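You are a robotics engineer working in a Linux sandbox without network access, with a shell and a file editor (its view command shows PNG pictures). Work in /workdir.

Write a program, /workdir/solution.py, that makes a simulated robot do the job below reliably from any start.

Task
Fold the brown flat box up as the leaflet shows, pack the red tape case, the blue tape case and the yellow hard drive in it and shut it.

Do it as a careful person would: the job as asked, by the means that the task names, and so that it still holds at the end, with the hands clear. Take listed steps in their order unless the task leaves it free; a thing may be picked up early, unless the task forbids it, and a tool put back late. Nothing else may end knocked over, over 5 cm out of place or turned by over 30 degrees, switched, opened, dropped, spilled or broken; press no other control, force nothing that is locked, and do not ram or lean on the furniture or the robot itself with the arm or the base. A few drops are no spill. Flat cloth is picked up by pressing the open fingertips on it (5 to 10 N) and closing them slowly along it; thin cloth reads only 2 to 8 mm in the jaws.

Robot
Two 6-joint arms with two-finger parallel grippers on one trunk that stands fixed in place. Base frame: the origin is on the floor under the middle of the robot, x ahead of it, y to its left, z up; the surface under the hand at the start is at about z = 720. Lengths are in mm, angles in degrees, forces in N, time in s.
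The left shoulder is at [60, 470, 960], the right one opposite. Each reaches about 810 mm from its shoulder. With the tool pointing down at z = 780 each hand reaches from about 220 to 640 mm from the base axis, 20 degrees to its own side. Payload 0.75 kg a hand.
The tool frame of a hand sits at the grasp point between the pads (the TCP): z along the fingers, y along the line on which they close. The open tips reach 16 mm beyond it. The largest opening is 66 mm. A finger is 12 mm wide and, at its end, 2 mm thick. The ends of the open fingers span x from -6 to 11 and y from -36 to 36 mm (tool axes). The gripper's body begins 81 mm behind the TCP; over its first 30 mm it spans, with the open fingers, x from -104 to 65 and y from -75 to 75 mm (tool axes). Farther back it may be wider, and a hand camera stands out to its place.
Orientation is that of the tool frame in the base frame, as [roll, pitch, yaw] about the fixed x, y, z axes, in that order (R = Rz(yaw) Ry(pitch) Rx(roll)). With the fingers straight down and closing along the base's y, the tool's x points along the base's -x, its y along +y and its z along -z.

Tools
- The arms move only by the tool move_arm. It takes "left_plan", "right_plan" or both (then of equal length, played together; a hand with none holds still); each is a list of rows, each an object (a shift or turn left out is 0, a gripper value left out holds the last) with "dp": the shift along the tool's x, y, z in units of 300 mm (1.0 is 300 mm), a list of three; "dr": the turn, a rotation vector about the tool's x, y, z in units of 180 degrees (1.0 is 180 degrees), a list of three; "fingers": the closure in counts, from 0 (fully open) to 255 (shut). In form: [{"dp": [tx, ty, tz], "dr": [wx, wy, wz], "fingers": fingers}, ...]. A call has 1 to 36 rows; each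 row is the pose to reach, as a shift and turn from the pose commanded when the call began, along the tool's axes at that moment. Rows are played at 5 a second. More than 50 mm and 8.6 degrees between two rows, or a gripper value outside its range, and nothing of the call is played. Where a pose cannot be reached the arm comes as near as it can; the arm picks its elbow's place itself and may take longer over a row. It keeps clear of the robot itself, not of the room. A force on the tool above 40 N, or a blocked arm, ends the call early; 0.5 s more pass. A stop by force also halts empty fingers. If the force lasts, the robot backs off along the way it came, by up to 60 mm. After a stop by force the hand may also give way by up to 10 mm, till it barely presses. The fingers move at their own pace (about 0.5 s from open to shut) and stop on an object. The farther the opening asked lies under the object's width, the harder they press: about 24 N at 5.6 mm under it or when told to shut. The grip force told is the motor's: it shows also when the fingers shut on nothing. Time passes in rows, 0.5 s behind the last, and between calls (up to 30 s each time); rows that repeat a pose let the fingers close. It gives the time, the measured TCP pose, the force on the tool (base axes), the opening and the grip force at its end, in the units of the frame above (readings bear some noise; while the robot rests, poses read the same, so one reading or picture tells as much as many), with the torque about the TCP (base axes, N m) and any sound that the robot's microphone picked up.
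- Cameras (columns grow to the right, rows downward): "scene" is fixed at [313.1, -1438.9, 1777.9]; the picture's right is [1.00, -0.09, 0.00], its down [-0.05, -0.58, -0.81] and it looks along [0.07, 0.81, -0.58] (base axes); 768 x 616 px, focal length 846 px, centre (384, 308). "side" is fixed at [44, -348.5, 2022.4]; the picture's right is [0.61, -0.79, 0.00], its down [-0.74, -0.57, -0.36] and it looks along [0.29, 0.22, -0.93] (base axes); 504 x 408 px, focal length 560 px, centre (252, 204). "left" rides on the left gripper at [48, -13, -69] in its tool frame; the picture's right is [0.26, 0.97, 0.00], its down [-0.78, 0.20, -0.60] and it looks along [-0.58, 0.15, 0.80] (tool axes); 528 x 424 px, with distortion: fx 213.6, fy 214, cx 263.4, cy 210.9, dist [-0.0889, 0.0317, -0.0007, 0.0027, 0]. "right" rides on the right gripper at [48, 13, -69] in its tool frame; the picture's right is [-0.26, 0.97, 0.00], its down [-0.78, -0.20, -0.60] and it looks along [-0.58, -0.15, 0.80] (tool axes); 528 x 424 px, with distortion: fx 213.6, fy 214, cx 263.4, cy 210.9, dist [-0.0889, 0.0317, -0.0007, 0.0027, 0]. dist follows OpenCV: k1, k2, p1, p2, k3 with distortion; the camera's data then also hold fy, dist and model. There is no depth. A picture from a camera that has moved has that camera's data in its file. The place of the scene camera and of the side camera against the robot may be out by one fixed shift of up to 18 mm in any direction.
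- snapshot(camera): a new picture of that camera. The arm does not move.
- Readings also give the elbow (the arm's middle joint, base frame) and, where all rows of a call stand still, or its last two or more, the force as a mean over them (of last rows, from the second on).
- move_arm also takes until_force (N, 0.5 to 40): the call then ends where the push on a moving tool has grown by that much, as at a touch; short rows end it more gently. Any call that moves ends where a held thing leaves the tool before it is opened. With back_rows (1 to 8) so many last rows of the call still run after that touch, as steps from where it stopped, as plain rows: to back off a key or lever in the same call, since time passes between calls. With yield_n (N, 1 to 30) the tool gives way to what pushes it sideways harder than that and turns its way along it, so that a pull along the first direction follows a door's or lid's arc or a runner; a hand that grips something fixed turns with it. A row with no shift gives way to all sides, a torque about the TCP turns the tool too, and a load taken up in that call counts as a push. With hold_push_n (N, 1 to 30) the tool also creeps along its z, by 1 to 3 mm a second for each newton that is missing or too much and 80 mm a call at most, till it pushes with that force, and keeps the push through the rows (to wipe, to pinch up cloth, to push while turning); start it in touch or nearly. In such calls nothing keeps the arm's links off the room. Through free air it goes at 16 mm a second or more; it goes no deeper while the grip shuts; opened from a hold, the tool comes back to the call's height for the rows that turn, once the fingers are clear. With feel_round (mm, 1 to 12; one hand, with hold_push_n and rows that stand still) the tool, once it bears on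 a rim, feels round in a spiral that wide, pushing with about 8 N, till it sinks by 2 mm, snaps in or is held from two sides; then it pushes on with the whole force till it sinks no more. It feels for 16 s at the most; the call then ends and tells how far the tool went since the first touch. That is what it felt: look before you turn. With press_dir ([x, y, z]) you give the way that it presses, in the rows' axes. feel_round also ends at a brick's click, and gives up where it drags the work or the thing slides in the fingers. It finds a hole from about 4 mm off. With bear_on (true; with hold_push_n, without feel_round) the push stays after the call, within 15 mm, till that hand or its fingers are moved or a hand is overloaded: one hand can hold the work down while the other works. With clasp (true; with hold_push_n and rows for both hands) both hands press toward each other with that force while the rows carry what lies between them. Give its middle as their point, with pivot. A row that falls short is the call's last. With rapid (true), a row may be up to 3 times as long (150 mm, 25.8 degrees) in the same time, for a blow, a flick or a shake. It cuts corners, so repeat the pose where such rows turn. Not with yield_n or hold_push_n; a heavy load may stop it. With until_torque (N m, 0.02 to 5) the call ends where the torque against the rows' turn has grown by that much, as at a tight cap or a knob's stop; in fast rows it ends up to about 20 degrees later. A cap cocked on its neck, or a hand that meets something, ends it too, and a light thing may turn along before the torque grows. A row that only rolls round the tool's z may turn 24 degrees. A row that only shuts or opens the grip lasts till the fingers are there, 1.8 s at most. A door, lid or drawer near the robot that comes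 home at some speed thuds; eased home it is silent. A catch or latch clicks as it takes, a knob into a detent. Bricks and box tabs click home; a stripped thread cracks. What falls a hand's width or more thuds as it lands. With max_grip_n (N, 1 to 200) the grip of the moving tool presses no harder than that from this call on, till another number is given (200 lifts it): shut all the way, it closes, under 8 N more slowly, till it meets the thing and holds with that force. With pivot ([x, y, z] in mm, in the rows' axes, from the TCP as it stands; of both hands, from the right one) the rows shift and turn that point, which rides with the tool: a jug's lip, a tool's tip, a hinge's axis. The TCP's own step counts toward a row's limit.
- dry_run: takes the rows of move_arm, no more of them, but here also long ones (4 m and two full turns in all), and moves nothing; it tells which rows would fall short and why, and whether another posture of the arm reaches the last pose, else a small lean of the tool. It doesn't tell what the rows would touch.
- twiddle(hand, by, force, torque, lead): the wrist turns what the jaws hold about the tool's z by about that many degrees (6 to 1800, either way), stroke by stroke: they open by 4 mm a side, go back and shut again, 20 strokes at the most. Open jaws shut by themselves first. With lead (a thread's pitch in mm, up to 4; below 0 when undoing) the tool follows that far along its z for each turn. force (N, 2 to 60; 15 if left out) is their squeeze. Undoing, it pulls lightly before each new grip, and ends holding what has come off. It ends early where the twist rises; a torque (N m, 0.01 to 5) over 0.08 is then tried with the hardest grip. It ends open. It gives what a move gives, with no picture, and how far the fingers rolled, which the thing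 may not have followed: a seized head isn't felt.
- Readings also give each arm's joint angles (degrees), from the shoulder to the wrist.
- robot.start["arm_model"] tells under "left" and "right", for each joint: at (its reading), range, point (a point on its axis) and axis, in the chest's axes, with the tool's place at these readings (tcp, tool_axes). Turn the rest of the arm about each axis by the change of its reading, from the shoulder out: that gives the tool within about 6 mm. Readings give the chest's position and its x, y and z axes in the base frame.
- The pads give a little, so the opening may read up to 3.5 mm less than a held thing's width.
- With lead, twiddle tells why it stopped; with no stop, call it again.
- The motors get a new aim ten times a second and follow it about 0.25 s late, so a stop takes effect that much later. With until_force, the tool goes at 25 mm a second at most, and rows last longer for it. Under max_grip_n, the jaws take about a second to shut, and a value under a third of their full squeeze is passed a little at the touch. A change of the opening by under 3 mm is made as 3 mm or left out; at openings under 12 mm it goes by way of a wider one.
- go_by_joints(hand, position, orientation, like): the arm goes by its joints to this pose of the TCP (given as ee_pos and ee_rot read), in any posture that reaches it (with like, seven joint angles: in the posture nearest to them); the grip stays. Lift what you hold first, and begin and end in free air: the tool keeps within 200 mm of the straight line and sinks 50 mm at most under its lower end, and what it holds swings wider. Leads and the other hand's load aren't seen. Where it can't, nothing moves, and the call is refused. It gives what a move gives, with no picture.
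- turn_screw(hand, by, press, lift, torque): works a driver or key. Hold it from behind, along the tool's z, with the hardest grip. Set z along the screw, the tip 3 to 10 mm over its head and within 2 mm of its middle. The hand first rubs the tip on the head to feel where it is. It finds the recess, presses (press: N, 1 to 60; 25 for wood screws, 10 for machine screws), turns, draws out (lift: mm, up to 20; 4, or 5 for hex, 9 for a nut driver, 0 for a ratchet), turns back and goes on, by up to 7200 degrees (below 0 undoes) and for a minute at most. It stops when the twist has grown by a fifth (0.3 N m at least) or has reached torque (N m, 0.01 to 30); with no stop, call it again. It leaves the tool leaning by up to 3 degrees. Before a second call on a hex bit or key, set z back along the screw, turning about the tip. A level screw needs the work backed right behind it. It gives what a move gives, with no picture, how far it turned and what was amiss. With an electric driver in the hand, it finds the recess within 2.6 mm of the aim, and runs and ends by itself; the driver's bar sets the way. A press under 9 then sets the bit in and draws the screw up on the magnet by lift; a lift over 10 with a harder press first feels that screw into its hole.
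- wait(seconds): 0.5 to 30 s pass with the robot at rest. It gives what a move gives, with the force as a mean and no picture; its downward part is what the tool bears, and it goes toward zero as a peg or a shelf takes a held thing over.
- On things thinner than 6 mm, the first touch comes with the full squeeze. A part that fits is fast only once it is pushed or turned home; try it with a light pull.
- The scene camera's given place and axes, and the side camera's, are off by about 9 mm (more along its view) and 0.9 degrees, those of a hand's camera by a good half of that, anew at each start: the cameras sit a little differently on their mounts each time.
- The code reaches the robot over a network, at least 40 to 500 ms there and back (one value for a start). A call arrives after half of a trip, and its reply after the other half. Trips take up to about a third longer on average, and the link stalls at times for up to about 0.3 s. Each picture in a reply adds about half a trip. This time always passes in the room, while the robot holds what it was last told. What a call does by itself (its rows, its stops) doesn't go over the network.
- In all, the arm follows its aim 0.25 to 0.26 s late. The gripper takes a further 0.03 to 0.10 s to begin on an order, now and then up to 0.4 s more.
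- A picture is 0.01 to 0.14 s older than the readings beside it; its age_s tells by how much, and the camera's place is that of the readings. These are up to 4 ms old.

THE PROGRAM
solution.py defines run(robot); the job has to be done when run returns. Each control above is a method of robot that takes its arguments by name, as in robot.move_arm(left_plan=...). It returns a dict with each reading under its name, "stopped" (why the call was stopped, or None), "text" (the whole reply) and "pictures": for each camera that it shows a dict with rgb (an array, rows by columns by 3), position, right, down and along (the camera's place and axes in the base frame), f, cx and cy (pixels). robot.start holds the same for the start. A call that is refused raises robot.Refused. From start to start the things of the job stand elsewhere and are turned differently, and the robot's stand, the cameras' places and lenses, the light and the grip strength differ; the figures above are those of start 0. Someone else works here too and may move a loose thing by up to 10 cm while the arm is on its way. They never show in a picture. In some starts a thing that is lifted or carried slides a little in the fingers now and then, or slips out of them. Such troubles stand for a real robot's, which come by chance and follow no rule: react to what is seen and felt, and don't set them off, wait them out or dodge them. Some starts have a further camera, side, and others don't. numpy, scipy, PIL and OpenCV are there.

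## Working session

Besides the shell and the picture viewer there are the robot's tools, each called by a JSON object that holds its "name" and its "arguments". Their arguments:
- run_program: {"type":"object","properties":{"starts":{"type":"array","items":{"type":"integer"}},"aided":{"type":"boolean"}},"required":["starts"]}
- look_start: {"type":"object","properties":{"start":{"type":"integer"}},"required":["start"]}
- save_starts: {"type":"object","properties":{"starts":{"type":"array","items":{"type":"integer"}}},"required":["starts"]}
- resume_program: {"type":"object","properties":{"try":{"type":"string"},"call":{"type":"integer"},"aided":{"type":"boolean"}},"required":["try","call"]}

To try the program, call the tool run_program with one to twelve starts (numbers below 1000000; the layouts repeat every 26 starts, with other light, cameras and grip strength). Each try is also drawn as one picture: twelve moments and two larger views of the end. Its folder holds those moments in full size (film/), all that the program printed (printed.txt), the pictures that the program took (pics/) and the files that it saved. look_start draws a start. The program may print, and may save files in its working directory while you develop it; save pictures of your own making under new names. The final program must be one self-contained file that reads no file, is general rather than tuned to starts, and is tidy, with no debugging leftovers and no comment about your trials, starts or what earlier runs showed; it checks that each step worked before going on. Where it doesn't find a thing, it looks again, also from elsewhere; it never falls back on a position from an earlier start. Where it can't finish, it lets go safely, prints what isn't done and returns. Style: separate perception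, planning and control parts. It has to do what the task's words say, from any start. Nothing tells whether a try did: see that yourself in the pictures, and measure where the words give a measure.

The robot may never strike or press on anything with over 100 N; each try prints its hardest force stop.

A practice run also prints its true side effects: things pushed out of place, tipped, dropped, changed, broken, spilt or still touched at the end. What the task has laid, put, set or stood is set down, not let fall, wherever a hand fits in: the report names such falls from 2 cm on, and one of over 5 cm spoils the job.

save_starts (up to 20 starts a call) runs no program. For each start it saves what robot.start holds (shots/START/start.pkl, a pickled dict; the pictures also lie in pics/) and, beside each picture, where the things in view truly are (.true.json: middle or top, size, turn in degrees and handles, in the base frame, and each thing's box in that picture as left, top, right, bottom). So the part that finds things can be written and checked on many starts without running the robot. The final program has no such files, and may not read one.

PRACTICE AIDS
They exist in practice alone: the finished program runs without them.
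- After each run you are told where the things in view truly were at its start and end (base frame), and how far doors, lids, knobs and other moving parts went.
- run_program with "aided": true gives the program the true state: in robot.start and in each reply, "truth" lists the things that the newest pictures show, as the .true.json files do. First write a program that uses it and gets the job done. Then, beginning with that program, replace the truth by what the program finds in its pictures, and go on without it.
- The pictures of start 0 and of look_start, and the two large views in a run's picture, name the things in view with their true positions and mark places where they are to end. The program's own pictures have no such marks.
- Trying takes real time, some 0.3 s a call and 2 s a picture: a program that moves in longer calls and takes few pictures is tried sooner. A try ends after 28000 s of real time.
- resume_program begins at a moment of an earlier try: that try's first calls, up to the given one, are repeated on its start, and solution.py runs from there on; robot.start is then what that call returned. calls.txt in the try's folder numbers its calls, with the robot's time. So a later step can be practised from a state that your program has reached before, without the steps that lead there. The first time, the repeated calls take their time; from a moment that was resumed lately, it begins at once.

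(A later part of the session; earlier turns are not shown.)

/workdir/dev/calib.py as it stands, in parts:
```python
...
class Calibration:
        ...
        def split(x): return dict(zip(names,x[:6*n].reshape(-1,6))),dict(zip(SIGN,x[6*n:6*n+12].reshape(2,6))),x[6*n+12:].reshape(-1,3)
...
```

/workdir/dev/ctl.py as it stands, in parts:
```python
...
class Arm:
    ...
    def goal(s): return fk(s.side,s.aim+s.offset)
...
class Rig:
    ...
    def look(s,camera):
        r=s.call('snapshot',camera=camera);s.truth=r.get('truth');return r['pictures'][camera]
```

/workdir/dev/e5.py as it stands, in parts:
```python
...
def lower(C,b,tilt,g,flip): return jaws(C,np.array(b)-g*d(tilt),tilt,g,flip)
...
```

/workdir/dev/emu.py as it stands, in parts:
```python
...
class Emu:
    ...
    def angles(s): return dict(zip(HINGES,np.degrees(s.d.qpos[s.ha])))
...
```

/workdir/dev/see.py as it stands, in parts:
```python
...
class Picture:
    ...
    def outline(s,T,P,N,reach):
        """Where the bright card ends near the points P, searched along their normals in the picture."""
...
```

```bash
mkdir -p /workdir/src; cd /workdir/src
cat > 00_head.py <<'E'
"""Folds a flat mailer box up, packs three things in it and shuts it, with two soft arms.

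The file has five parts: models (geometry, arms, box), perception, planning, control, and the job.
Lengths are in mm, angles in degrees, forces in N.
"""
import itertools
from dataclasses import dataclass, field, replace
from typing import NamedTuple

import cv2
import numpy as np
from scipy.ndimage import map_coordinates
from scipy.optimize import least_squares
from scipy.spatial import cKDTree
from scipy.spatial.transform import Rotation


class Mishap(Exception):
    """A step did not go as planned; it may be tried again after a fresh look."""


class Stuck(Exception):
    """The job cannot go on."""
E
cat > 10_geometry.py <<'E'
# ======================================================================================================
# Models: geometry
# ======================================================================================================

TABLE = 720.0
UP = np.array([0.0, 0.0, 1.0])


def sin(angle):
    return np.sin(np.radians(angle))


def cos(angle):
    return np.cos(np.radians(angle))


def atan2(y, x):
    return np.degrees(np.arctan2(y, x))


def wrap(angle, period=360.0):
    return (angle + period / 2) % period - period / 2


def heading(angle):
    return np.array([cos(angle), sin(angle)])


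def unit(v):
    return np.asarray(v, float) / np.linalg.norm(v)


def rx(a):
    c, s = cos(a), sin(a)
    return np.array([[1, 0, 0], [0, c, -s], [0, s, c]])


def ry(a):
    c, s = cos(a), sin(a)
    return np.array([[c, 0, s], [0, 1, 0], [-s, 0, c]])


def rz(a):
    c, s = cos(a), sin(a)
    return np.array([[c, -s, 0], [s, c, 0], [0, 0, 1]])


def rotvec(R):
    return np.degrees(Rotation.from_matrix(R).as_rotvec())


def from_rotvec(v):
    return cv2.Rodrigues(np.radians(np.asarray(v, float)))[0]


def axes(z, y):
    """The rotation with this z axis and a y axis as near as can be to y."""
    z = unit(z)
    y = unit(y - z * (z @ y))
    return np.column_stack([np.cross(y, z), y, z])


def pose(p=(0, 0, 0), R=None):
    T = np.eye(4)
    T[:3, 3] = p
    if R is not None:
        T[:3, :3] = R
    return T


def inv(T):
    return pose(-T[:3, :3].T @ T[:3, 3], T[:3, :3].T)


def apply(T, points):
    return np.asarray(points, float) @ T[:3, :3].T + T[:3, 3]


def shift_of(x):
    """The pose for six numbers: a shift and a rotation vector."""
    return pose(x[:3], from_rotvec(x[3:6]))


def numbers_of(T):
    return np.concatenate([T[:3, 3], rotvec(T[:3, :3])])


def blend(A, B, t):
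    return pose(A[:3, 3] + (B[:3, 3] - A[:3, 3]) * t, A[:3, :3] @ from_rotvec(rotvec(A[:3, :3].T @ B[:3, :3]) * t))


def apart(A, B):
    """Distance and angle between two poses."""
    cosine = (np.sum(A[:3, :3] * B[:3, :3]) - 1) / 2
    return np.linalg.norm(A[:3, 3] - B[:3, 3]), np.degrees(np.arccos(np.clip(cosine, -1, 1)))


def raised(T, height):
    return pose(UP * height) @ T


def lying(place, z=TABLE):
    """The pose of something that lies level at a place (x, y, yaw)."""
    return pose([place[0], place[1], z], rz(place[2]))


def place_of(T):
    return np.array([T[0, 3], T[1, 3], atan2(T[1, 0], T[0, 0])])


def grid(xs, ys, zs):
    return np.array(list(itertools.product(xs, ys, zs)), float)


def inside(polygon, points):
    x, y = points[..., 0], points[..., 1]
    hit = np.zeros(x.shape, bool)
    for (x0, y0), (x1, y1) in zip(polygon, np.roll(polygon, -1, 0)):
        if y0 != y1:
            hit ^= ((y0 > y) != (y1 > y)) & (x < x0 + (y - y0) * (x1 - x0) / (y1 - y0))
    return hit


class Block(NamedTuple):
    """A cuboid: the pose of its middle and its half sizes."""
    pose: np.ndarray
    half: np.ndarray

    def distance(self, points):
        d = np.abs((points - self.pose[:3, 3]) @ self.pose[:3, :3]) - self.half
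        return np.linalg.norm(np.maximum(d, 0), axis=-1) + np.minimum(d.max(-1), 0)
E
cat > 20_arms.py <<'E'
# ======================================================================================================
# Models: the arms
# ======================================================================================================

SIDES = ("left", "right")
OTHER = {"left": "right", "right": "left"}
MIRROR = {"left": -1.0, "right": 1.0}
SHOULDER = {side: np.array([60.0, -470.0 * MIRROR[side], 960.0]) for side in SIDES}
UPPER_ARM = np.array([60.0, 0.0, 300.0])
FOREARM, HAND = 300.0, 199.8
JOINT_RANGE = np.array([[-175, 175], [-104, 70], [2, 178], [-175, 175], [-105, 126], [-175, 175]], float)
STAND = Block(pose([-30, 0, 800]), np.array([212.0, 660.0, 32.0]))
OPEN = 66.0
TIP = np.array([2.5, 0.0, 16.0])        # midway between the fingertips, in the tool frame
DOWN = np.diag([-1.0, 1.0, -1.0])


def chain(side, q):
    """Elbow, wrist and tool pose at these joint angles."""
    m = MIRROR[side]
    R = rz(m * q[0]) @ ry(q[1])
    elbow = SHOULDER[side] + R @ UPPER_ARM
    R = R @ ry(q[2])
    wrist = elbow + R[:, 2] * FOREARM
    R = R @ rz(m * q[3]) @ ry(q[4]) @ rz(m * q[5])
    return elbow, wrist, pose(wrist + R[:, 2] * HAND, R)


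def tool_pose(side, q):
    return chain(side, q)[2]


def joints_for(side, T, near=None):
    """Joint angles for a tool pose, with the elbow up and the wrist nearest to 'near'; None out of reach."""
    m = MIRROR[side]
    wrist = T[:3, 3] - T[:3, 2] * HAND - SHOULDER[side]
    upper, crook = np.linalg.norm(UPPER_ARM), atan2(UPPER_ARM[0], UPPER_ARM[2])
    c = (wrist @ wrist - upper ** 2 - FOREARM ** 2) / (2 * upper * FOREARM)
    if abs(c) > 1:
        return None
    bend = np.degrees(np.arccos(c))
    q1 = atan2(wrist[1], wrist[0])
    q2 = atan2(np.hypot(wrist[0], wrist[1]), wrist[2]) - atan2(FOREARM * sin(bend), upper + FOREARM * c) - crook
    q3 = bend + crook
    M = (rz(q1) @ ry(q2 + q3)).T @ T[:3, :3]
    q4, q5, q6 = atan2(M[1, 2], M[0, 2]), np.degrees(np.arccos(np.clip(M[2, 2], -1, 1))), atan2(M[2, 1], -M[2, 0])
    q = np.array([m * q1, q2, q3, m * q4, q5, m * q6])
    if near is None:
        return q
    flipped = q * [1, 1, 1, 1, -1, 1] + [0, 0, 0, 180, 0, 180]
    return near + min((wrap(q - near), wrap(flipped - near)), key=lambda step: np.abs(step).sum())


def jacobian(side, q, point):
    """How far a point of the tool moves for a degree of each joint."""
    here = apply(tool_pose(side, q), point)
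    return np.array([apply(tool_pose(side, q + step), point) - here for step in np.eye(6) * 1e-3]).T * 1e3


def tips_at(point, R):
    """The tool pose that has the middle between its fingertips at this point."""
    return pose(np.asarray(point, float) - R @ TIP, R)


def finger_outline(back):
    """Extent of a finger so far behind its tip: from and to along x, inner and outer face along y."""
    depths = [0, 66, 72, 88]
    return (np.interp(back, depths, [-3.5, -27, -19, -19]), np.interp(back, depths, [8.5, 29, 19, 19]),
            0.078 * back, min(1.6 + 0.42 * back, 26.0))


def _finger_skin():
    points = []
    for back in (0, 10, 22, 36, 52, 66, 88):
        low, high, inner, outer = finger_outline(back)
        points.append(grid((low, high), (inner, outer), [TIP[2] - back]))
    return np.vstack(points)


def _palm_skin(side):
    camera = grid((-13, 13), (-13, 13), (-10, 12)) + [52, 13 * MIRROR[side], -76]
    return np.vstack([grid((-20, 20), np.linspace(-75, 75, 7), (-73, -100)), grid((-40, 28), (-24, 24), (-90, -135)),
                      grid((-65, -85, -105), (-23, 0, 23), (-100, -140)), grid([-116], (-23, 23), (-112, -125)),
                      grid((-28, 28), (-28, 28), (-165, -200, -225)), camera])


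FINGER_SKIN = _finger_skin()
PALM_SKIN = {side: _palm_skin(side) for side in SIDES}
LINK_RADIUS = 38.0


class ArmShape(NamedTuple):
    """Points on the skin of the fingers and of the palm, and points along the middle of the links."""
    fingers: np.ndarray
    palm: np.ndarray
    links: np.ndarray

    @classmethod
    def at(cls, side, q, gap):
        elbow, wrist, T = chain(side, q)
        finger = FINGER_SKIN + [0, gap / 2, 0]
        links = np.vstack([np.linspace(SHOULDER[side], elbow, 7)[2:], np.linspace(elbow, wrist, 9)[1:]])
        return cls(apply(T, np.vstack([finger, finger * [1, -1, 1]])), apply(T, PALM_SKIN[side]), links)

    @classmethod
    def joined(cls, shapes):
        return cls(*(np.vstack(part) for part in zip(*shapes)))

    @property
    def hand(self):
        return np.vstack([self.fingers, self.palm])

    def distance_to_block(self, block):
        return min(block.distance(self.hand).min(), block.distance(self.links).min() - LINK_RADIUS)

    def distance_to_arm(self, other):
        parts = lambda shape: ((shape.hand, 2.0), (shape.links, LINK_RADIUS))
        return min(cKDTree(a).query(b)[0].min() - ra - rb for a, ra in parts(self) for b, rb in parts(other))
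E
cat > 30_box.py <<'E'
# ======================================================================================================
# Models: the box and the scene
# ======================================================================================================

CARD = 3.0


class Panel(NamedTuple):
    """A panel of the blank, in the box's frame: origin under the floor's middle, y toward the lid."""
    parent: str
    hinge: tuple            # a point of its crease
    axis: tuple             # folding up turns it about this direction
    outline: np.ndarray     # anticlockwise, as it lies in the flat blank


def _panels():
    mirrored = lambda half: [(-x, y) for x, y in reversed(half)]
    whole = lambda half: np.array(half + mirrored(half), float)
    panels = {
        "floor": Panel("", (0, 0), (1, 0), whole([(101.5, -76.5), (101.5, 76.5)])),
        "front": Panel("floor", (0, -76.5), (-1, 0), whole([(102.8, -119.4), (102.8, -76.5)])),
        "top": Panel("front", (0, -119.4), (-1, 0), whole([(99.1, -126.3), (99.5, -119.4)])),
        "inner": Panel("top", (0, -126.3), (-1, 0), whole([(39.5, -167), (40, -169.9), (73, -169.9), (73.5, -167),
                                                           (96.3, -167), (99.1, -126.3)])),
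        "back": Panel("floor", (0, 76.5), (1, 0), whole([(102.8, 76.5), (102.8, 119.6)])),
        "lid": Panel("back", (0, 119.6), (1, 0), whole([(97, 119.6), (97, 262.5)])),
        "tuck": Panel("lid", (0, 262.5), (1, 0), whole([(92.5, 262.5), (81, 299.2)])),
    }
    side = [(101.5, -73.2), (145, -73.2), (145, 73.2), (101.5, 73.2)]
    front_ear = [(105, -73.2), (105, -128.7), (132.8, -128.7), (143.1, -109), (143.1, -73.2)]
    back_ear = [(105, 73.2), (143.1, 73.2), (143.1, 104.7), (133.2, 124.7), (105, 124.7)]
    wing = [(97, 125.5), (104.5, 127.6), (111.2, 131.8), (117.6, 138.6), (123.3, 147.1), (128.4, 156),
            (132.6, 165.6), (132.6, 244.1), (97, 257.8)]
    for sign, name in ((1, "right"), (-1, "left")):
        own = lambda half: np.array(half if sign > 0 else mirrored(half), float)
        panels[name + " side"] = Panel("floor", (sign * 101.5, 0), (0, -sign), own(side))
        panels[name + " front ear"] = Panel(name + " side", (0, -73.2), (-1, 0), own(front_ear))
        panels[name + " back ear"] = Panel(name + " side", (0, 73.2), (1, 0), own(back_ear))
        panels[name + " wing"] = Panel("lid", (sign * 97, 0), (0, -sign), own(wing))
    return panels


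PANELS = _panels()
CREASES = [name for name in PANELS if name != "floor"]
EARS = [name for name in PANELS if name.endswith("ear")]
WALL = 44.5                 # height of the standing walls


def crease_frame(name, along=0.0):
    """A frame under a crease of the flat blank: x out over the flap, y along the crease, z up."""
    panel = PANELS[name]
    y = -np.array([*panel.axis, 0.0])
    return pose(np.array([*panel.hinge, 0.0]) + np.abs(y) * along, np.column_stack([np.cross(y, UP), y, UP]))


def flap_length(name):
    frame = crease_frame(name)
    return ((PANELS[name].outline - frame[:2, 3]) @ frame[:2, 0]).max()


def panel_poses(angles):
    """For each panel, the move that takes it from the flat blank to where it is folded."""
    poses = {"floor": np.eye(4)}
    for name in CREASES:
        panel = PANELS[name]
        point = np.array([*panel.hinge, CARD / 2])
        R = from_rotvec(np.array([*panel.axis, 0.0]) * angles[name])
        poses[name] = poses[panel.parent] @ pose(point - R @ point, R)
    return poses


ITEM_SIZES = {"red tape case": (79.0, 54.0, 16.0), "blue tape case": (79.0, 54.0, 16.0),
              "yellow hard drive": (90.0, 48.0, 16.0)}
BOARD_SIZE = np.array([140.0, 260.0, 12.0])


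def item_block(name, foot):
    """The block of an item, from the pose of the middle of its underside."""
    half = np.array(ITEM_SIZES[name]) / 2
    return Block(foot @ pose(UP * half[2]), half)


@dataclass
class Scene:
    """What is known of the things on the table."""
    box: np.ndarray = field(default_factory=lambda: np.eye(4))
    angles: dict = field(default_factory=lambda: dict.fromkeys(CREASES, 0.0))
    items: dict = field(default_factory=dict)       # name: pose of the middle of its underside
    packed: list = field(default_factory=list)
    bystanders: dict = field(default_factory=dict)  # name: block of something that has to stay where it is

    def panel_blocks(self):
        blocks = {}
        for name, T in panel_poses(self.angles).items():
            low, high = PANELS[name].outline.min(0), PANELS[name].outline.max(0)
            blocks[name] = Block(self.box @ T @ pose([*(low + high) / 2, CARD / 2]),
                                 np.array([*(high - low) / 2, CARD / 2]))
        return blocks

    def obstacles(self, but=None):
        loose = [item_block(name, T) for name, T in self.items.items() if name not in self.packed and name != but]
        return [*self.bystanders.values(), *loose]
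E
```

```text
(no output)
```

```bash
cd /workdir/src
cat > 50_motions.py <<'E'
# ======================================================================================================
# Planning: the motions of the hands, in the frame of the thing they work on
# ======================================================================================================

NO_PUSH = np.zeros(3)
HOVER = 55.0


class Key(NamedTuple):
    """A moment of a motion: the tool's pose, its opening, and the force that the tip at tool y = 'at' exerts."""
    pose: np.ndarray
    gap: float
    push: np.ndarray = NO_PUSH
    at: float = 0.0

    def moved(self, T):
        return self._replace(pose=T @ self.pose, push=T[:3, :3] @ self.push)

    def above(self, height):
        return self._replace(pose=raised(self.pose, height), push=NO_PUSH)

    def pressing(self, force):
        return self._replace(push=-UP * force)

    def toward(self, other, t):
        return Key(blend(self.pose, other.pose, t), *(a + (b - a) * t for a, b in zip(self[1:], other[1:])))


class Plan(NamedTuple):
    """One way to do a step: the hand, the keys it passes (the first is where it hovers), and what made them."""
    side: str
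    keys: list
    cost: float = 0.0
    style: object = None


class Jaws(NamedTuple):
    """Open jaws across a crease. Points are (out, up) from the crease; a positive tilt leans the hand inward."""
    crease: np.ndarray
    flip: int
    lean: float

    def inner_at(self, point, tilt, gap, push=(0, 0)):
        across = np.array([cos(tilt), 0, sin(tilt)])
        middle = np.array([point[0], 0, point[1] + 6 * abs(sin(self.lean))]) + across * gap / 2
        R = axes([sin(tilt), 0, -cos(tilt)], across * self.flip) @ ry(self.lean * self.flip)
        return Key(tips_at(middle, R), gap, np.array([push[0], 0.0, push[1]]), -self.flip * gap / 2).moved(self.crease)

    def outer_at(self, point, tilt, gap, push=(0, 0)):
        return self.inner_at(np.subtract(point, gap * heading(tilt)), tilt, gap, push)._replace(at=self.flip * gap / 2)

    def between(self, inner, outer, press=0.0):
        span = np.subtract(outer, inner)
        return self.inner_at(inner, atan2(span[1], span[0]), np.linalg.norm(span), (0, -press))


def jaw_styles(crease, alongs, leans=(0, 15, -15)):
    """The ways to set jaws across a crease, each with its cost; the first place along it is the best."""
    for along, flip, lean in itertools.product(alongs, (1, -1), leans):
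        yield Jaws(crease_frame(crease, along), flip, lean), abs(along - alongs[0]) / 15 + abs(lean) / 3


def on_flap(radius, angle):
    """A point of a flap's outer face."""
    return np.array([0, CARD / 2]) + radius * heading(angle) + CARD / 2 * heading(angle - 90)


# ---- one flap, one hand: the inner fingertip holds the box down and the outer one turns the flap

STEEP = 40.0        # from this angle on, a flap's edge slides on an upright finger
FLAP_PLACES = {"side": (0, 30, -30), "wing": (205,), "tuck": (0, 40, -40)}


def lift_start(jaws, length, rest):
    """Jaws round a flap that lies low: one tip inside the crease, the other on the table beyond its edge."""
    outer = on_flap(length, rest)[0] + 5
    return jaws.between((max(outer - 63, -26 if rest > 8 else -10), CARD), (outer, 0))


def lift_roll(jaws, length, rest, gap):
    """With the flap's edge pinched, the hand rolls about the inner tip. Gives the keys and the flap's angles."""
    inner, depth = np.array([on_flap(length, rest)[0] - gap, CARD]), length * sin(rest)
    keys, angles = [], []
    for angle in np.arange(rest, 104 if rest > 8 else 45, 4.0):
        span = on_flap(length, angle) - inner
        tilt = atan2(span[1], span[0]) - np.degrees(np.arcsin(min(depth / np.linalg.norm(span), 1)))
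        if tilt > 52:
            break
        keys.append(jaws.inner_at(inner, tilt, span @ heading(tilt), (0, -14 - angle / 12)))
        angles.append(angle)
    return keys, angles


def press_over(jaws, length, rest, end):
    """Jaws astride a steep flap; the outer tip then presses it over toward the inner one."""
    edge = on_flap(length, rest)[0]
    inner = np.array([-min(length + 5, 60 - edge), CARD])
    radius = min(length - 12, -inner[0] - 14)
    outer = [*np.linspace([edge + 2, CARD], on_flap(radius, 100), 7)[1:],
             *(on_flap(radius, angle) for angle in np.linspace(100, end, 8)[1:])]
    return [jaws.inner_at(inner, 0, OPEN - 1)] + [jaws.between(inner, point, 16) for point in outer]


def flap_plans(name, rest, end):
    length = flap_length(name)
    for jaws, cost in jaw_styles(name, FLAP_PLACES[name.split()[-1]]):
        if rest < STEEP:
            start = lift_start(jaws, length, rest)
            keys = [start] + lift_roll(jaws, length, rest, start.gap - 5)[0][::-4][::-1]
        else:
            keys = press_over(jaws, length, rest, end)
            keys = keys[:1] + keys[:0:-4][::-1]
        for side in SIDES:
            yield Plan(side, [keys[0].above(HOVER)] + keys, cost, jaws)


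# ---- shut fingers as a stick: to hold the box down, to drag it, to turn the ears in

def stick_styles(tilts, spins=(0, 90, 180, 270), bearings=range(0, 360, 45)):
    """Orientations of a shut hand that leans by a tilt toward a bearing, each with its cost."""
    for tilt in tilts:
        for bearing, spin in itertools.product(bearings if tilt else (0, 45), spins):
            yield rz(bearing) @ ry(tilt) @ DOWN @ rz(spin), tilt / 10


def stick_on(point, R):
    """A shut hand whose tip just touches this point of a level face."""
    return Key(tips_at(np.asarray(point, float) + UP * 6 * abs(R[2, 0]), R), 0.0)


def hold_plans(side, points, tilts=(0, 20, 35)):
    for rank, point in enumerate(points):
        for R, cost in stick_styles(tilts):
            key = stick_on(point, R)
            yield Plan(side, [key.above(HOVER + 15), key], cost + rank)


def ear_way(name, R, angles):
    """A stick's way round an ear's crease, from outside the side wall into the box."""
    across, along = -1 if "left" in name else 1, -1 if "front" in name else 1
    corner, slant = np.array([101.5 * across, 73.2 * along, 40]), R[:, 2] / -R[2, 2]
    return [Key(tips_at(corner + 41 * np.array([-across * sin(a), along * cos(a), 0]) + 18 * slant, R), 0.0)
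            for a in angles]


def ear_start(rest):
    return min(rest - 45, -10)


def ear_plans(name, rest, side):
    for R, cost in stick_styles((0, 15, 28)):
        keys = ear_way(name, R, np.linspace(ear_start(rest), 135, 5))
        yield Plan(side, [keys[0].above(HOVER)] + keys + [keys[2].above(HOVER)], cost, R)


# ---- the front: wall, wall top and inner wall roll over the ears

FRONT_TILT = -30.0


def on_inner_wall(front, top, radius, out=CARD / 2):
    """A point of the inner wall's outer face; 'top' is the bend of both creases of the wall top together."""
    return (np.array([0, CARD / 2]) + 42.9 * heading(front) + 6.9 * heading(front + top / 2)
            + radius * heading(front + top) + out * heading(front + top - 90))


def front_first_stroke(jaws):
    """The lower tip pushes against the edge of the flat inner wall and carries it up."""
    key = lambda point, push=(0, 0): jaws.outer_at(point, FRONT_TILT, OPEN, push)
    edge = lambda top, off=0.0: on_inner_wall(0, top, 39.7 + off, 0.7)
    return ([key(edge(0, 8)), key(edge(0, 8), (0, -4)), key(edge(0), (-12, -3))]
            + [key(edge(a), -9 * heading(a) + (1 + a / 22) * heading(a + 90)) for a in range(10, 71, 10)]
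            + [key(edge(50, 1), -6 * heading(50)), key(edge(30, 1), -3 * heading(30)), key(edge(25, 15)),
               key((102, 7))])


def front_second_stroke(jaws):
    """The lower tip gets under the raised inner wall and bends it over, so that the wall top keeps its creases."""
    key = lambda point, push=(0, 0): jaws.outer_at(point, FRONT_TILT, OPEN, push)
    bends = ((5, 45), (12, 65), (18, 85), (20, 105), (20, 125))
    return ([key((102, 7)), key((84, 9))]
            + [key(on_inner_wall(f, a, 33), (2 + a / 25) * heading(f + a + 90)) for f, a in bends]
            + [key((45, 50), (-3, 0)), key((80, 45)), key((80, 7))])


def front_roll(jaws):
    """The lower tip raises the front wall, and the upper one rolls the inner wall over it."""
    keys = [jaws.outer_at((80, 7), FRONT_TILT, OPEN), jaws.outer_at((58, 2.5), FRONT_TILT, OPEN),
            jaws.outer_at((45, 2.5), FRONT_TILT, OPEN, (-3, 0))]
    for front, tilt in ((30, -33), (50, -40), (70, -48), (92, -55)):
        keys.append(jaws.outer_at(on_flap(38, front), tilt, OPEN, (2.2 + front / 10) * heading(front + 90)))
    for top, tilt, push in ((70, -55, (-11, 0)), (90, -48, (-10, -8)), (110, -40, (-8, -11)), (130, -32, (-6, -13)),
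                            (155, -25, (-4, -13))):
        point = on_inner_wall(90, top, 22)
        keys.append(jaws.inner_at(point, tilt, (0.5 - point[0]) / cos(tilt), push)._replace(at=0.0))
    return keys


def front_squeeze(jaws):
    """Upright jaws astride the rolled front; closing them brings the inner wall home."""
    return [jaws.inner_at((-45, 12), 3, 56)] + [jaws.inner_at((2 - gap, 6 + gap / 9), 3, gap)
                                                for gap in np.linspace(56, 6, 8)[1:]]


def front_plans(side):
    for jaws, cost in jaw_styles("front", (25, 0, -25)):
        keys = front_first_stroke(jaws)[:10:4] + front_second_stroke(jaws)[6:7] + front_roll(jaws)[2::2]
        yield Plan(side, [keys[0].above(HOVER + 15)] + keys, cost, jaws)


def squeeze_plans(side, alongs):
    for jaws, cost in jaw_styles("front", alongs, (0, 15, -15, 28, -28)):
        keys = front_squeeze(jaws)
        yield Plan(side, [keys[0].above(HOVER + 15), keys[0], keys[-1]], cost, jaws)


# ---- a standing wall as a handle

def wall_grip(jaws, angle):
    return jaws.outer_at(on_flap(24, angle) + 11 * heading(angle - 90), angle - 90, 25)


def wall_grip_plans(scene):
    for name in ("right side", "left side"):
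        if scene.angles[name] > 65:
            for jaws, cost in jaw_styles(name, (0, 35, -35), (0, 20, -20)):
                key = wall_grip(jaws, scene.angles[name])
                yield from (Plan(side, [key.above(HOVER), key], cost) for side in SIDES)
E
cat > 55_choice.py <<'E'
# ======================================================================================================
# Planning: choosing among motions, finding a place for the box, routes through the air
# ======================================================================================================

COMFORT = 15.0      # more room than this is no better
PARK = {side: pose([300, -400 * MIRROR[side], 1000], DOWN) for side in SIDES}


class Choice(NamedTuple):
    plan: Plan
    room: float         # the least margin to any limit; below zero the plan cannot be used
    score: float
    joints: list
    shape: ArmShape


def joint_way(side, poses):
    """The joint angles along some tool poses, without a jump of the wrist; None if one is out of reach."""
    way = []
    for T in poses:
        q = joints_for(side, T, way[-1] if way else None)
        if q is None:
            return None
        if not way and abs(q[3]) > 100:
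            q = wrap(q * [1, 1, 1, 1, -1, 1] + [0, 0, 0, 180, 0, 180])
        way.append(q)
    return np.array(way)


def joint_room(way):
    """The margin to the joints' ends, to a stretched elbow and to a straight wrist."""
    ends = min((way - JOINT_RANGE[:, 0]).min(), (JOINT_RANGE[:, 1] - way).min())
    wrist = (way[:, 4] * np.sign(way[0, 4])).min()
    return min(2 * (ends - 6), way[:, 2].min() - 34, wrist - 12)


def air_room(shape, scene, but=None):
    """The margin of an arm to the robot's stand and to the things beside the box."""
    return min([shape.distance_to_block(STAND) - 15] + [shape.distance_to_block(b) - 6 for b in scene.obstacles(but)])


def rate(plan, scene, frame, but=None):
    way = joint_way(plan.side, [frame @ key.pose for key in plan.keys])
    room = -50.0 if way is None else joint_room(way)
    if room < 0:
        return Choice(plan, room, room - 100, None, None)
    shape = ArmShape.joined([ArmShape.at(plan.side, q, key.gap) for q, key in zip(way, plan.keys)])
    room = min(room, air_room(shape, scene, but), 2 * (shape.palm[:, 2].min() - TABLE - 8))
    return Choice(plan, room, min(room, COMFORT) - plan.cost - 100 * (room < 0), way, shape)


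def ranked(plans, scene, frame=None, but=None, keep=1):
    """The best few of some plans, whose keys are in this frame (else in the box's)."""
    frame, best = scene.box if frame is None else frame, []
    for plan in sorted(plans, key=lambda plan: plan.cost):
        if len(best) == keep and best[-1].score >= COMFORT - plan.cost:
            break
        best = sorted(best + [rate(plan, scene, frame, but)], key=lambda choice: -choice.score)[:keep]
    return best


def beside(choice, other):
    """The same choice, rated also by its margin to the other arm's shape."""
    room = min(choice.room, choice.shape.distance_to_arm(other) - 18)
    return choice._replace(room=room, score=min(room, COMFORT) - choice.plan.cost - 100 * (room < 0))


class Step(NamedTuple):
    """The plans for the working hand and, if one is needed, for the hand that holds the box meanwhile."""
    work: list
    hold: list = ()

    def choose(self, scene):
        """The best work and hold, and the room they leave; the hold is None in a step for one hand."""
        works = ranked(self.work, scene, keep=12 if self.hold else 1)
        if not self.hold or works[0].room < 0:
            return works[0], None, works[0].room
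        holds = ranked(self.hold, scene, keep=24)
        if holds[0].room < 0:
            return works[0], holds[0], holds[0].room
        best = None
        pairs = [(w, h) for w in works for h in holds if min(w.room, h.room) >= 0]
        for work, hold in sorted(pairs, key=lambda pair: -pair[0].score - pair[1].score):
            if best and best[0].score + best[1].score >= work.score + hold.score:
                break
            work = beside(work, hold.shape)
            if not best or work.score + hold.score > best[0].score + best[1].score:
                best = work, hold
        return *best, min(best[0].room, best[1].room)


def box_room(scene, place):
    """The margin of the box, were it at this place, to the table's edge and to the things round it."""
    poses = panel_poses(scene.angles)
    rim = [apply(poses[name], np.column_stack([points, np.zeros(len(points))]))
           for name, panel in PANELS.items()
           for points in [np.linspace(panel.outline, np.roll(panel.outline, -1, 0), 5).reshape(-1, 2)]]
    points = apply(lying(place), np.vstack(rim))
    return min([points[:, 0].min() - 195] + [block.distance(points).min() for block in scene.obstacles()])


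def places_for_box(scene, turns):
    """Places to which the box can be slid in a straight line, the nearest first, each with its cost."""
    here = place_of(scene.box)
    needed = min(box_room(scene, here) - 2, 14.0)
    shifts = grid(range(-180, 121, 20), range(-140, 261, 20), turns)
    costs = np.linalg.norm(shifts * [1, 1, 2.5], axis=1) / 25
    for i in np.argsort(costs)[1:]:
        place = here + shifts[i]
        if 320 < place[0] < 520 and abs(wrap(place[2] - 180)) < 40 and all(
                box_room(scene, here + shifts[i] * t) > needed for t in (1, 0.66, 0.33)):
            yield place, costs[i]


def route(side, start, goal, gap, scene, other, but=None):
    """Joint angles to pass on the way from start to goal, keeping clear of all things; the last is the goal."""
    panels = list(scene.panel_blocks().values())

    def room_at(q):
        shape = ArmShape.at(side, q, gap)
        return min(air_room(shape, scene, but), shape.distance_to_arm(other) - 15, shape.hand[:, 2].min() - TABLE - 12,
                   min(block.distance(shape.hand).min() for block in panels) - 8)

    def room_along(way):
        legs = [np.linspace(a, b, int(np.abs((b - a) / [3, 3, 3, 8, 8, 12]).max()) + 3)[1:-1]
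                for a, b in zip([start] + way, way)]
        return min(room_at(q) for q in [*np.vstack(legs), *way[:-1]])

    def lifted(q, height):
        over = joints_for(side, raised(tool_pose(side, q), height), q)
        return q - [0, height / 8, 0, 0, 0, 0] if over is None or joint_room(over[None]) < -5 else over

    ways = [[goal]]
    for height in (60, 140):
        ways += [[lifted(start, height), goal], [lifted(goal, height), goal],
                 [lifted(start, height), lifted(goal, height), goal]]
    ways.append([lifted(start, 100), joints_for(side, PARK[side]), lifted(goal, 100), goal])
    enough, rated = min(room_at(start), room_at(goal), 10.0) - 3, []
    for way in ways:
        rated.append((room_along(way), way))
        if rated[-1][0] >= enough:
            return way
    room, way = max(rated, key=lambda pair: pair[0])
    if room < min(enough, -5):
        raise Mishap(f"no free way for the {side} hand")
    return way
E
cat > 60_control.py <<'E'
# ======================================================================================================
# Control
# ======================================================================================================

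STIFFNESS = np.array([5.5, 5.2, 4.6, 1.6, 2.0, 1.0])    # N m for a degree


def droop(side, q):
    """How far each joint rests beyond its command, and how far friction holds it back, in degrees."""
    reach = np.linalg.norm((chain(side, q)[1] - SHOULDER[side])[:2])
    return (np.array([0, 0.175 + 0.0026 * reach, 0.42, 0, 0, 0]),
            np.array([0.17, 0.025 + 0.0026 * reach, 0.42, 0.22, 0.3, 0.25]))


def read_pose(reply, side):
    R = Rotation.from_euler("xyz", reply[side + "_ee_rot"], degrees=True).as_matrix()
    return pose(reply[side + "_ee_pos"], R)


def read_joints(reply, side):
    """The six joint angles, refined by the tool's pose, which is read more finely."""
    q = np.delete(np.array(reply[side + "_joint angles"], float), 2)
    fine = joints_for(side, read_pose(reply, side), q)
    return fine if fine is not None and np.abs(fine - q).max() < 0.6 else q


class Arm:
    """One arm's readings, and the commands that make its soft joints reach a key."""

    def __init__(self, side, start):
        self.side = side
        self.offset = np.zeros(6)       # true joint angles less read ones
        self.read(start)
        self.wanted_gap = OPEN
        self.give_up()

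    def read(self, reply):
        self.q = read_joints(reply, self.side)
        self.force = np.array(reply[self.side + "_contact_force"])
        self.gap = reply[self.side + "_finger_gap"]

    def give_up(self):
        """Takes the arm as it stands for the aim, as the robot does after a stop."""
        self.aim, self.command = self.q.copy(), tool_pose(self.side, self.q)
        self.sense, self.load, self.push, self.at = np.zeros(6), np.zeros(6), NO_PUSH, 0.0

    @property
    def joints(self):
        return self.q + self.offset

    @property
    def pose(self):
        return tool_pose(self.side, self.joints)

    @property
    def key(self):
        return Key(tool_pose(self.side, self.aim + self.offset), self.wanted_gap, self.push, self.at)

    @property
    def shape(self):
        return ArmShape.at(self.side, self.joints, self.gap)

    @property
    def miss(self):
        """How far the fingertips stand from where they should."""
        return apply(self.pose, TIP) - apply(self.key.pose, TIP)

    def command_for(self, key):
        q = joints_for(self.side, key.pose, self.aim + self.offset)
        if q is None or (q < JOINT_RANGE[:, 0] + 2).any() or (q > JOINT_RANGE[:, 1] - 2).any():
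            raise Mishap(f"a pose is out of the {self.side} hand's reach")
        torque = jacobian(self.side, q, TIP + [0, key.at, 0]).T @ key.push * np.degrees(1e-3)
        self.push, self.at = key.push, key.at
        return self.command_for_joints(q, torque / STIFFNESS)

    def command_for_joints(self, q, load):
        q = q - self.offset
        self.sense = np.clip(self.sense + (q + load - self.aim - self.load) / 0.15, -1, 1)
        self.aim, self.load = q, load
        sag, friction = droop(self.side, q)
        return q + load - sag + friction * self.sense

    def corrected_command(self):
        """The command that takes out what is left of each joint's error."""
        error = np.where(np.abs(self.aim - self.q) < 0.08, 0.0, self.aim - self.q)
        sag, friction = droop(self.side, self.aim)
        onward = joints_for(self.side, self.command, self.q) + error
        back = self.aim + self.load - sag + 0.8 * friction * np.sign(error)
        command = np.where(error * self.sense < 0, back, onward)
        self.sense = np.where(error != 0, np.sign(error), self.sense)
        return command


class Rig:
    """The robot's calls: keys in, rows out. A call that is stopped or refused raises Mishap."""

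    def __init__(self, robot):
        self.robot = robot
        self.arms = {side: Arm(side, robot.start) for side in SIDES}
        self.heard = ""

    def call(self, name, **arguments):
        try:
            reply = getattr(self.robot, name)(**arguments)
        except self.robot.Refused as refusal:
            raise Mishap(f"{name} was refused: {refusal}") from None
        if "left_ee_pos" in reply:
            for arm in self.arms.values():
                arm.read(reply)
        self.heard += " ".join(line for line in reply["text"].lower().splitlines() if "sound" in line)
        return reply

    def picture(self, camera):
        return self.call("snapshot", camera=camera)["pictures"][camera]

    def jump(self, side, q):
        """Goes by the joints, through free air."""
        arm = self.arms[side]
        command = arm.command_for_joints(q, np.zeros(6))
        T, arm.push = tool_pose(side, command), NO_PUSH
        try:
            reply = self.call("go_by_joints", hand=side, position=list(T[:3, 3]), like=list(np.insert(command, 2, 0)),
                              orientation=list(Rotation.from_matrix(T[:3, :3]).as_euler("xyz", degrees=True)))
            if reply["stopped"]:
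                raise Mishap(f"the {side} arm was stopped: {reply['stopped']}")
        except Mishap:
            arm.give_up()
            raise
        arm.command = T

    def follow(self, side, keys, step=12.0, turn=7.0, dwell=0, fingers=True, **options):
        """Moves through keys (in the base frame), by about 'step' mm and 'turn' degrees a row."""
        arm, rows = self.arms[side], []
        for key in keys:
            last = arm.key
            distance, angle = apart(last.pose, key.pose)
            count = int(np.ceil(max(distance / step, angle / turn, np.linalg.norm(key.push - last.push) / 7, 1) - 0.05))
            for t in np.arange(1, count + 1) / count:
                between = last.toward(key, t)
                if fingers:
                    arm.wanted_gap = between.gap
                rows.append((tool_pose(side, arm.command_for(between)), arm.wanted_gap))
        self.play(side, rows + rows[-1:] * dwell, **options)

    def grip(self, side, gap, force=200, rows=3):
        arm = self.arms[side]
        arm.wanted_gap = gap
        self.play(side, [(arm.command, gap)] * rows, max_grip_n=force)

    def settle(self, side, within=1.5):
        arm = self.arms[side]
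        for _ in range(3):
            if np.linalg.norm(arm.miss) > within:
                self.play(side, [(tool_pose(side, arm.corrected_command()), arm.wanted_gap)])

    def play(self, side, rows, **options):
        """Plays commanded poses with their openings, split into the steps and calls that the robot takes."""
        arm, steps = self.arms[side], []
        for before, (T, gap) in zip([arm.command] + [T for T, _ in rows], rows):
            count = int(max(np.divide(apart(before, T), (48, 8.3)))) + 1
            steps += [(blend(before, T, i / count), gap) for i in range(1, count + 1)]
        for first in range(0, len(steps), 36):
            part, back = steps[first:first + 36], inv(arm.command)
            plan = [{"dp": list((back @ T)[:3, 3] / 300), "dr": list(rotvec((back @ T)[:3, :3]) / 180),
                     "fingers": int(round(np.clip(255 * (1 - gap / OPEN), 0, 255)))} for T, gap in part]
            try:
                reply = self.call("move_arm", **{side + "_plan": plan}, **options)
                if reply["stopped"] or "out of reach" in reply["text"]:
                    raise Mishap(f"the {side} arm was stopped: {reply['stopped'] or 'out of reach'}")
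            except Mishap:
                arm.give_up()
                raise
            arm.command = part[-1][0]
E
grep -h -i -E "TEXT|STOP" /workdir/runs/*/printed.txt | cut -c1-330 | sort | uniq | head -20
```

```text
    if 'out of reach' in r['text'] and name=='move_arm': raise RuntimeError('fell short')
0.41165852546691895 {'stopped': None, 'text': 'right hand would fall short: row 1 (row 1: joint 2 at its end (1 is at the shoulder); short by 449.0 mm and 0.0 degrees; no clear posture reaches the last pose from here)', 'right hand would fall short': 'row 1 (row 1: joint 2 at its end (1 is at the shoulder); short by 449.0 mm and
0.6786015033721924 taken dict_keys(['stopped', 'text', 'taken', 'truth', 'pictures'])
STOP 110 stopped in row 2 (right hand): the force on the tool passed its limit at 40 N (the readings are from after the stop); the commanded pose is now the measured one
STOP 183 stopped in row 1 (right hand): the force on the tool passed its limit at 40 N (the readings are from after the stop); the commanded pose is now the measured one
STOP 38 stopped in row 3 (right hand): the force on the tool passed its limit at 50 N (the readings are from after the stop); the commanded pose is now the measured one
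STOP 39 stopped in row 3 (right hand): the force on the tool passed its limit at 54 N (the readings are from after the stop); the commanded pose is now the measured one
STOP 40 stopped in row 3 (right hand): the force on the tool passed its limit at 61 N (the readings are from after the stop); the commanded pose is now the measured one
STOP 41 stopped in row 4 (right hand): the force on the tool passed its limit at 49 N (the readings are from after the stop); the commanded pose is now the measured one
STOP 42 stopped in row 3 (right hand): the force on the tool passed its limit at 48 N (the readings are from after the stop); the commanded pose is now the measured one
STOP 43 stopped in row 3 (right hand): the force on the tool passed its limit at 59 N (the readings are from after the stop); the commanded pose is now the measured one
STOP 49 stopped in row 3 (left hand): the force on the tool passed its limit at 45 N (the readings are from after the stop); the commanded pose is now the measured one
STOP 50 stopped in row 5 (left hand): the force on the tool passed its limit at 47 N (the readings are from after the stop); the commanded pose is now the measured one
STOP 51 stopped in row 5 (left hand): the force on the tool passed its limit at 51 N (the readings are from after the stop); the commanded pose is now the measured one
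STOP 52 stopped in row 6 (left hand): the force on the tool passed its limit at 45 N (the readings are from after the stop); the commanded pose is now the measured one
STOP 53 stopped in row 4 (left hand): the force on the tool passed its limit at 48 N (the readings are from after the stop); the commanded pose is now the measured one
STOP 57 stopped in row 5 (left hand): the force on the tool passed its limit at 42 N (the readings are from after the stop); the commanded pose is now the measured one
STOP 58 stopped in row 3 (left hand): the force on the tool passed its limit at 54 N (the readings are from after the stop); the commanded pose is now the measured one
STOP 59 stopped in row 3 (left hand): the force on the tool passed its limit at 55 N (the readings are from after the stop); the commanded pose is now the measured one
STOP 60 stopped in row 4 (left hand): the force on the tool passed its limit at 47 N (the readings are from after the stop); the commanded pose is now the measured one
```

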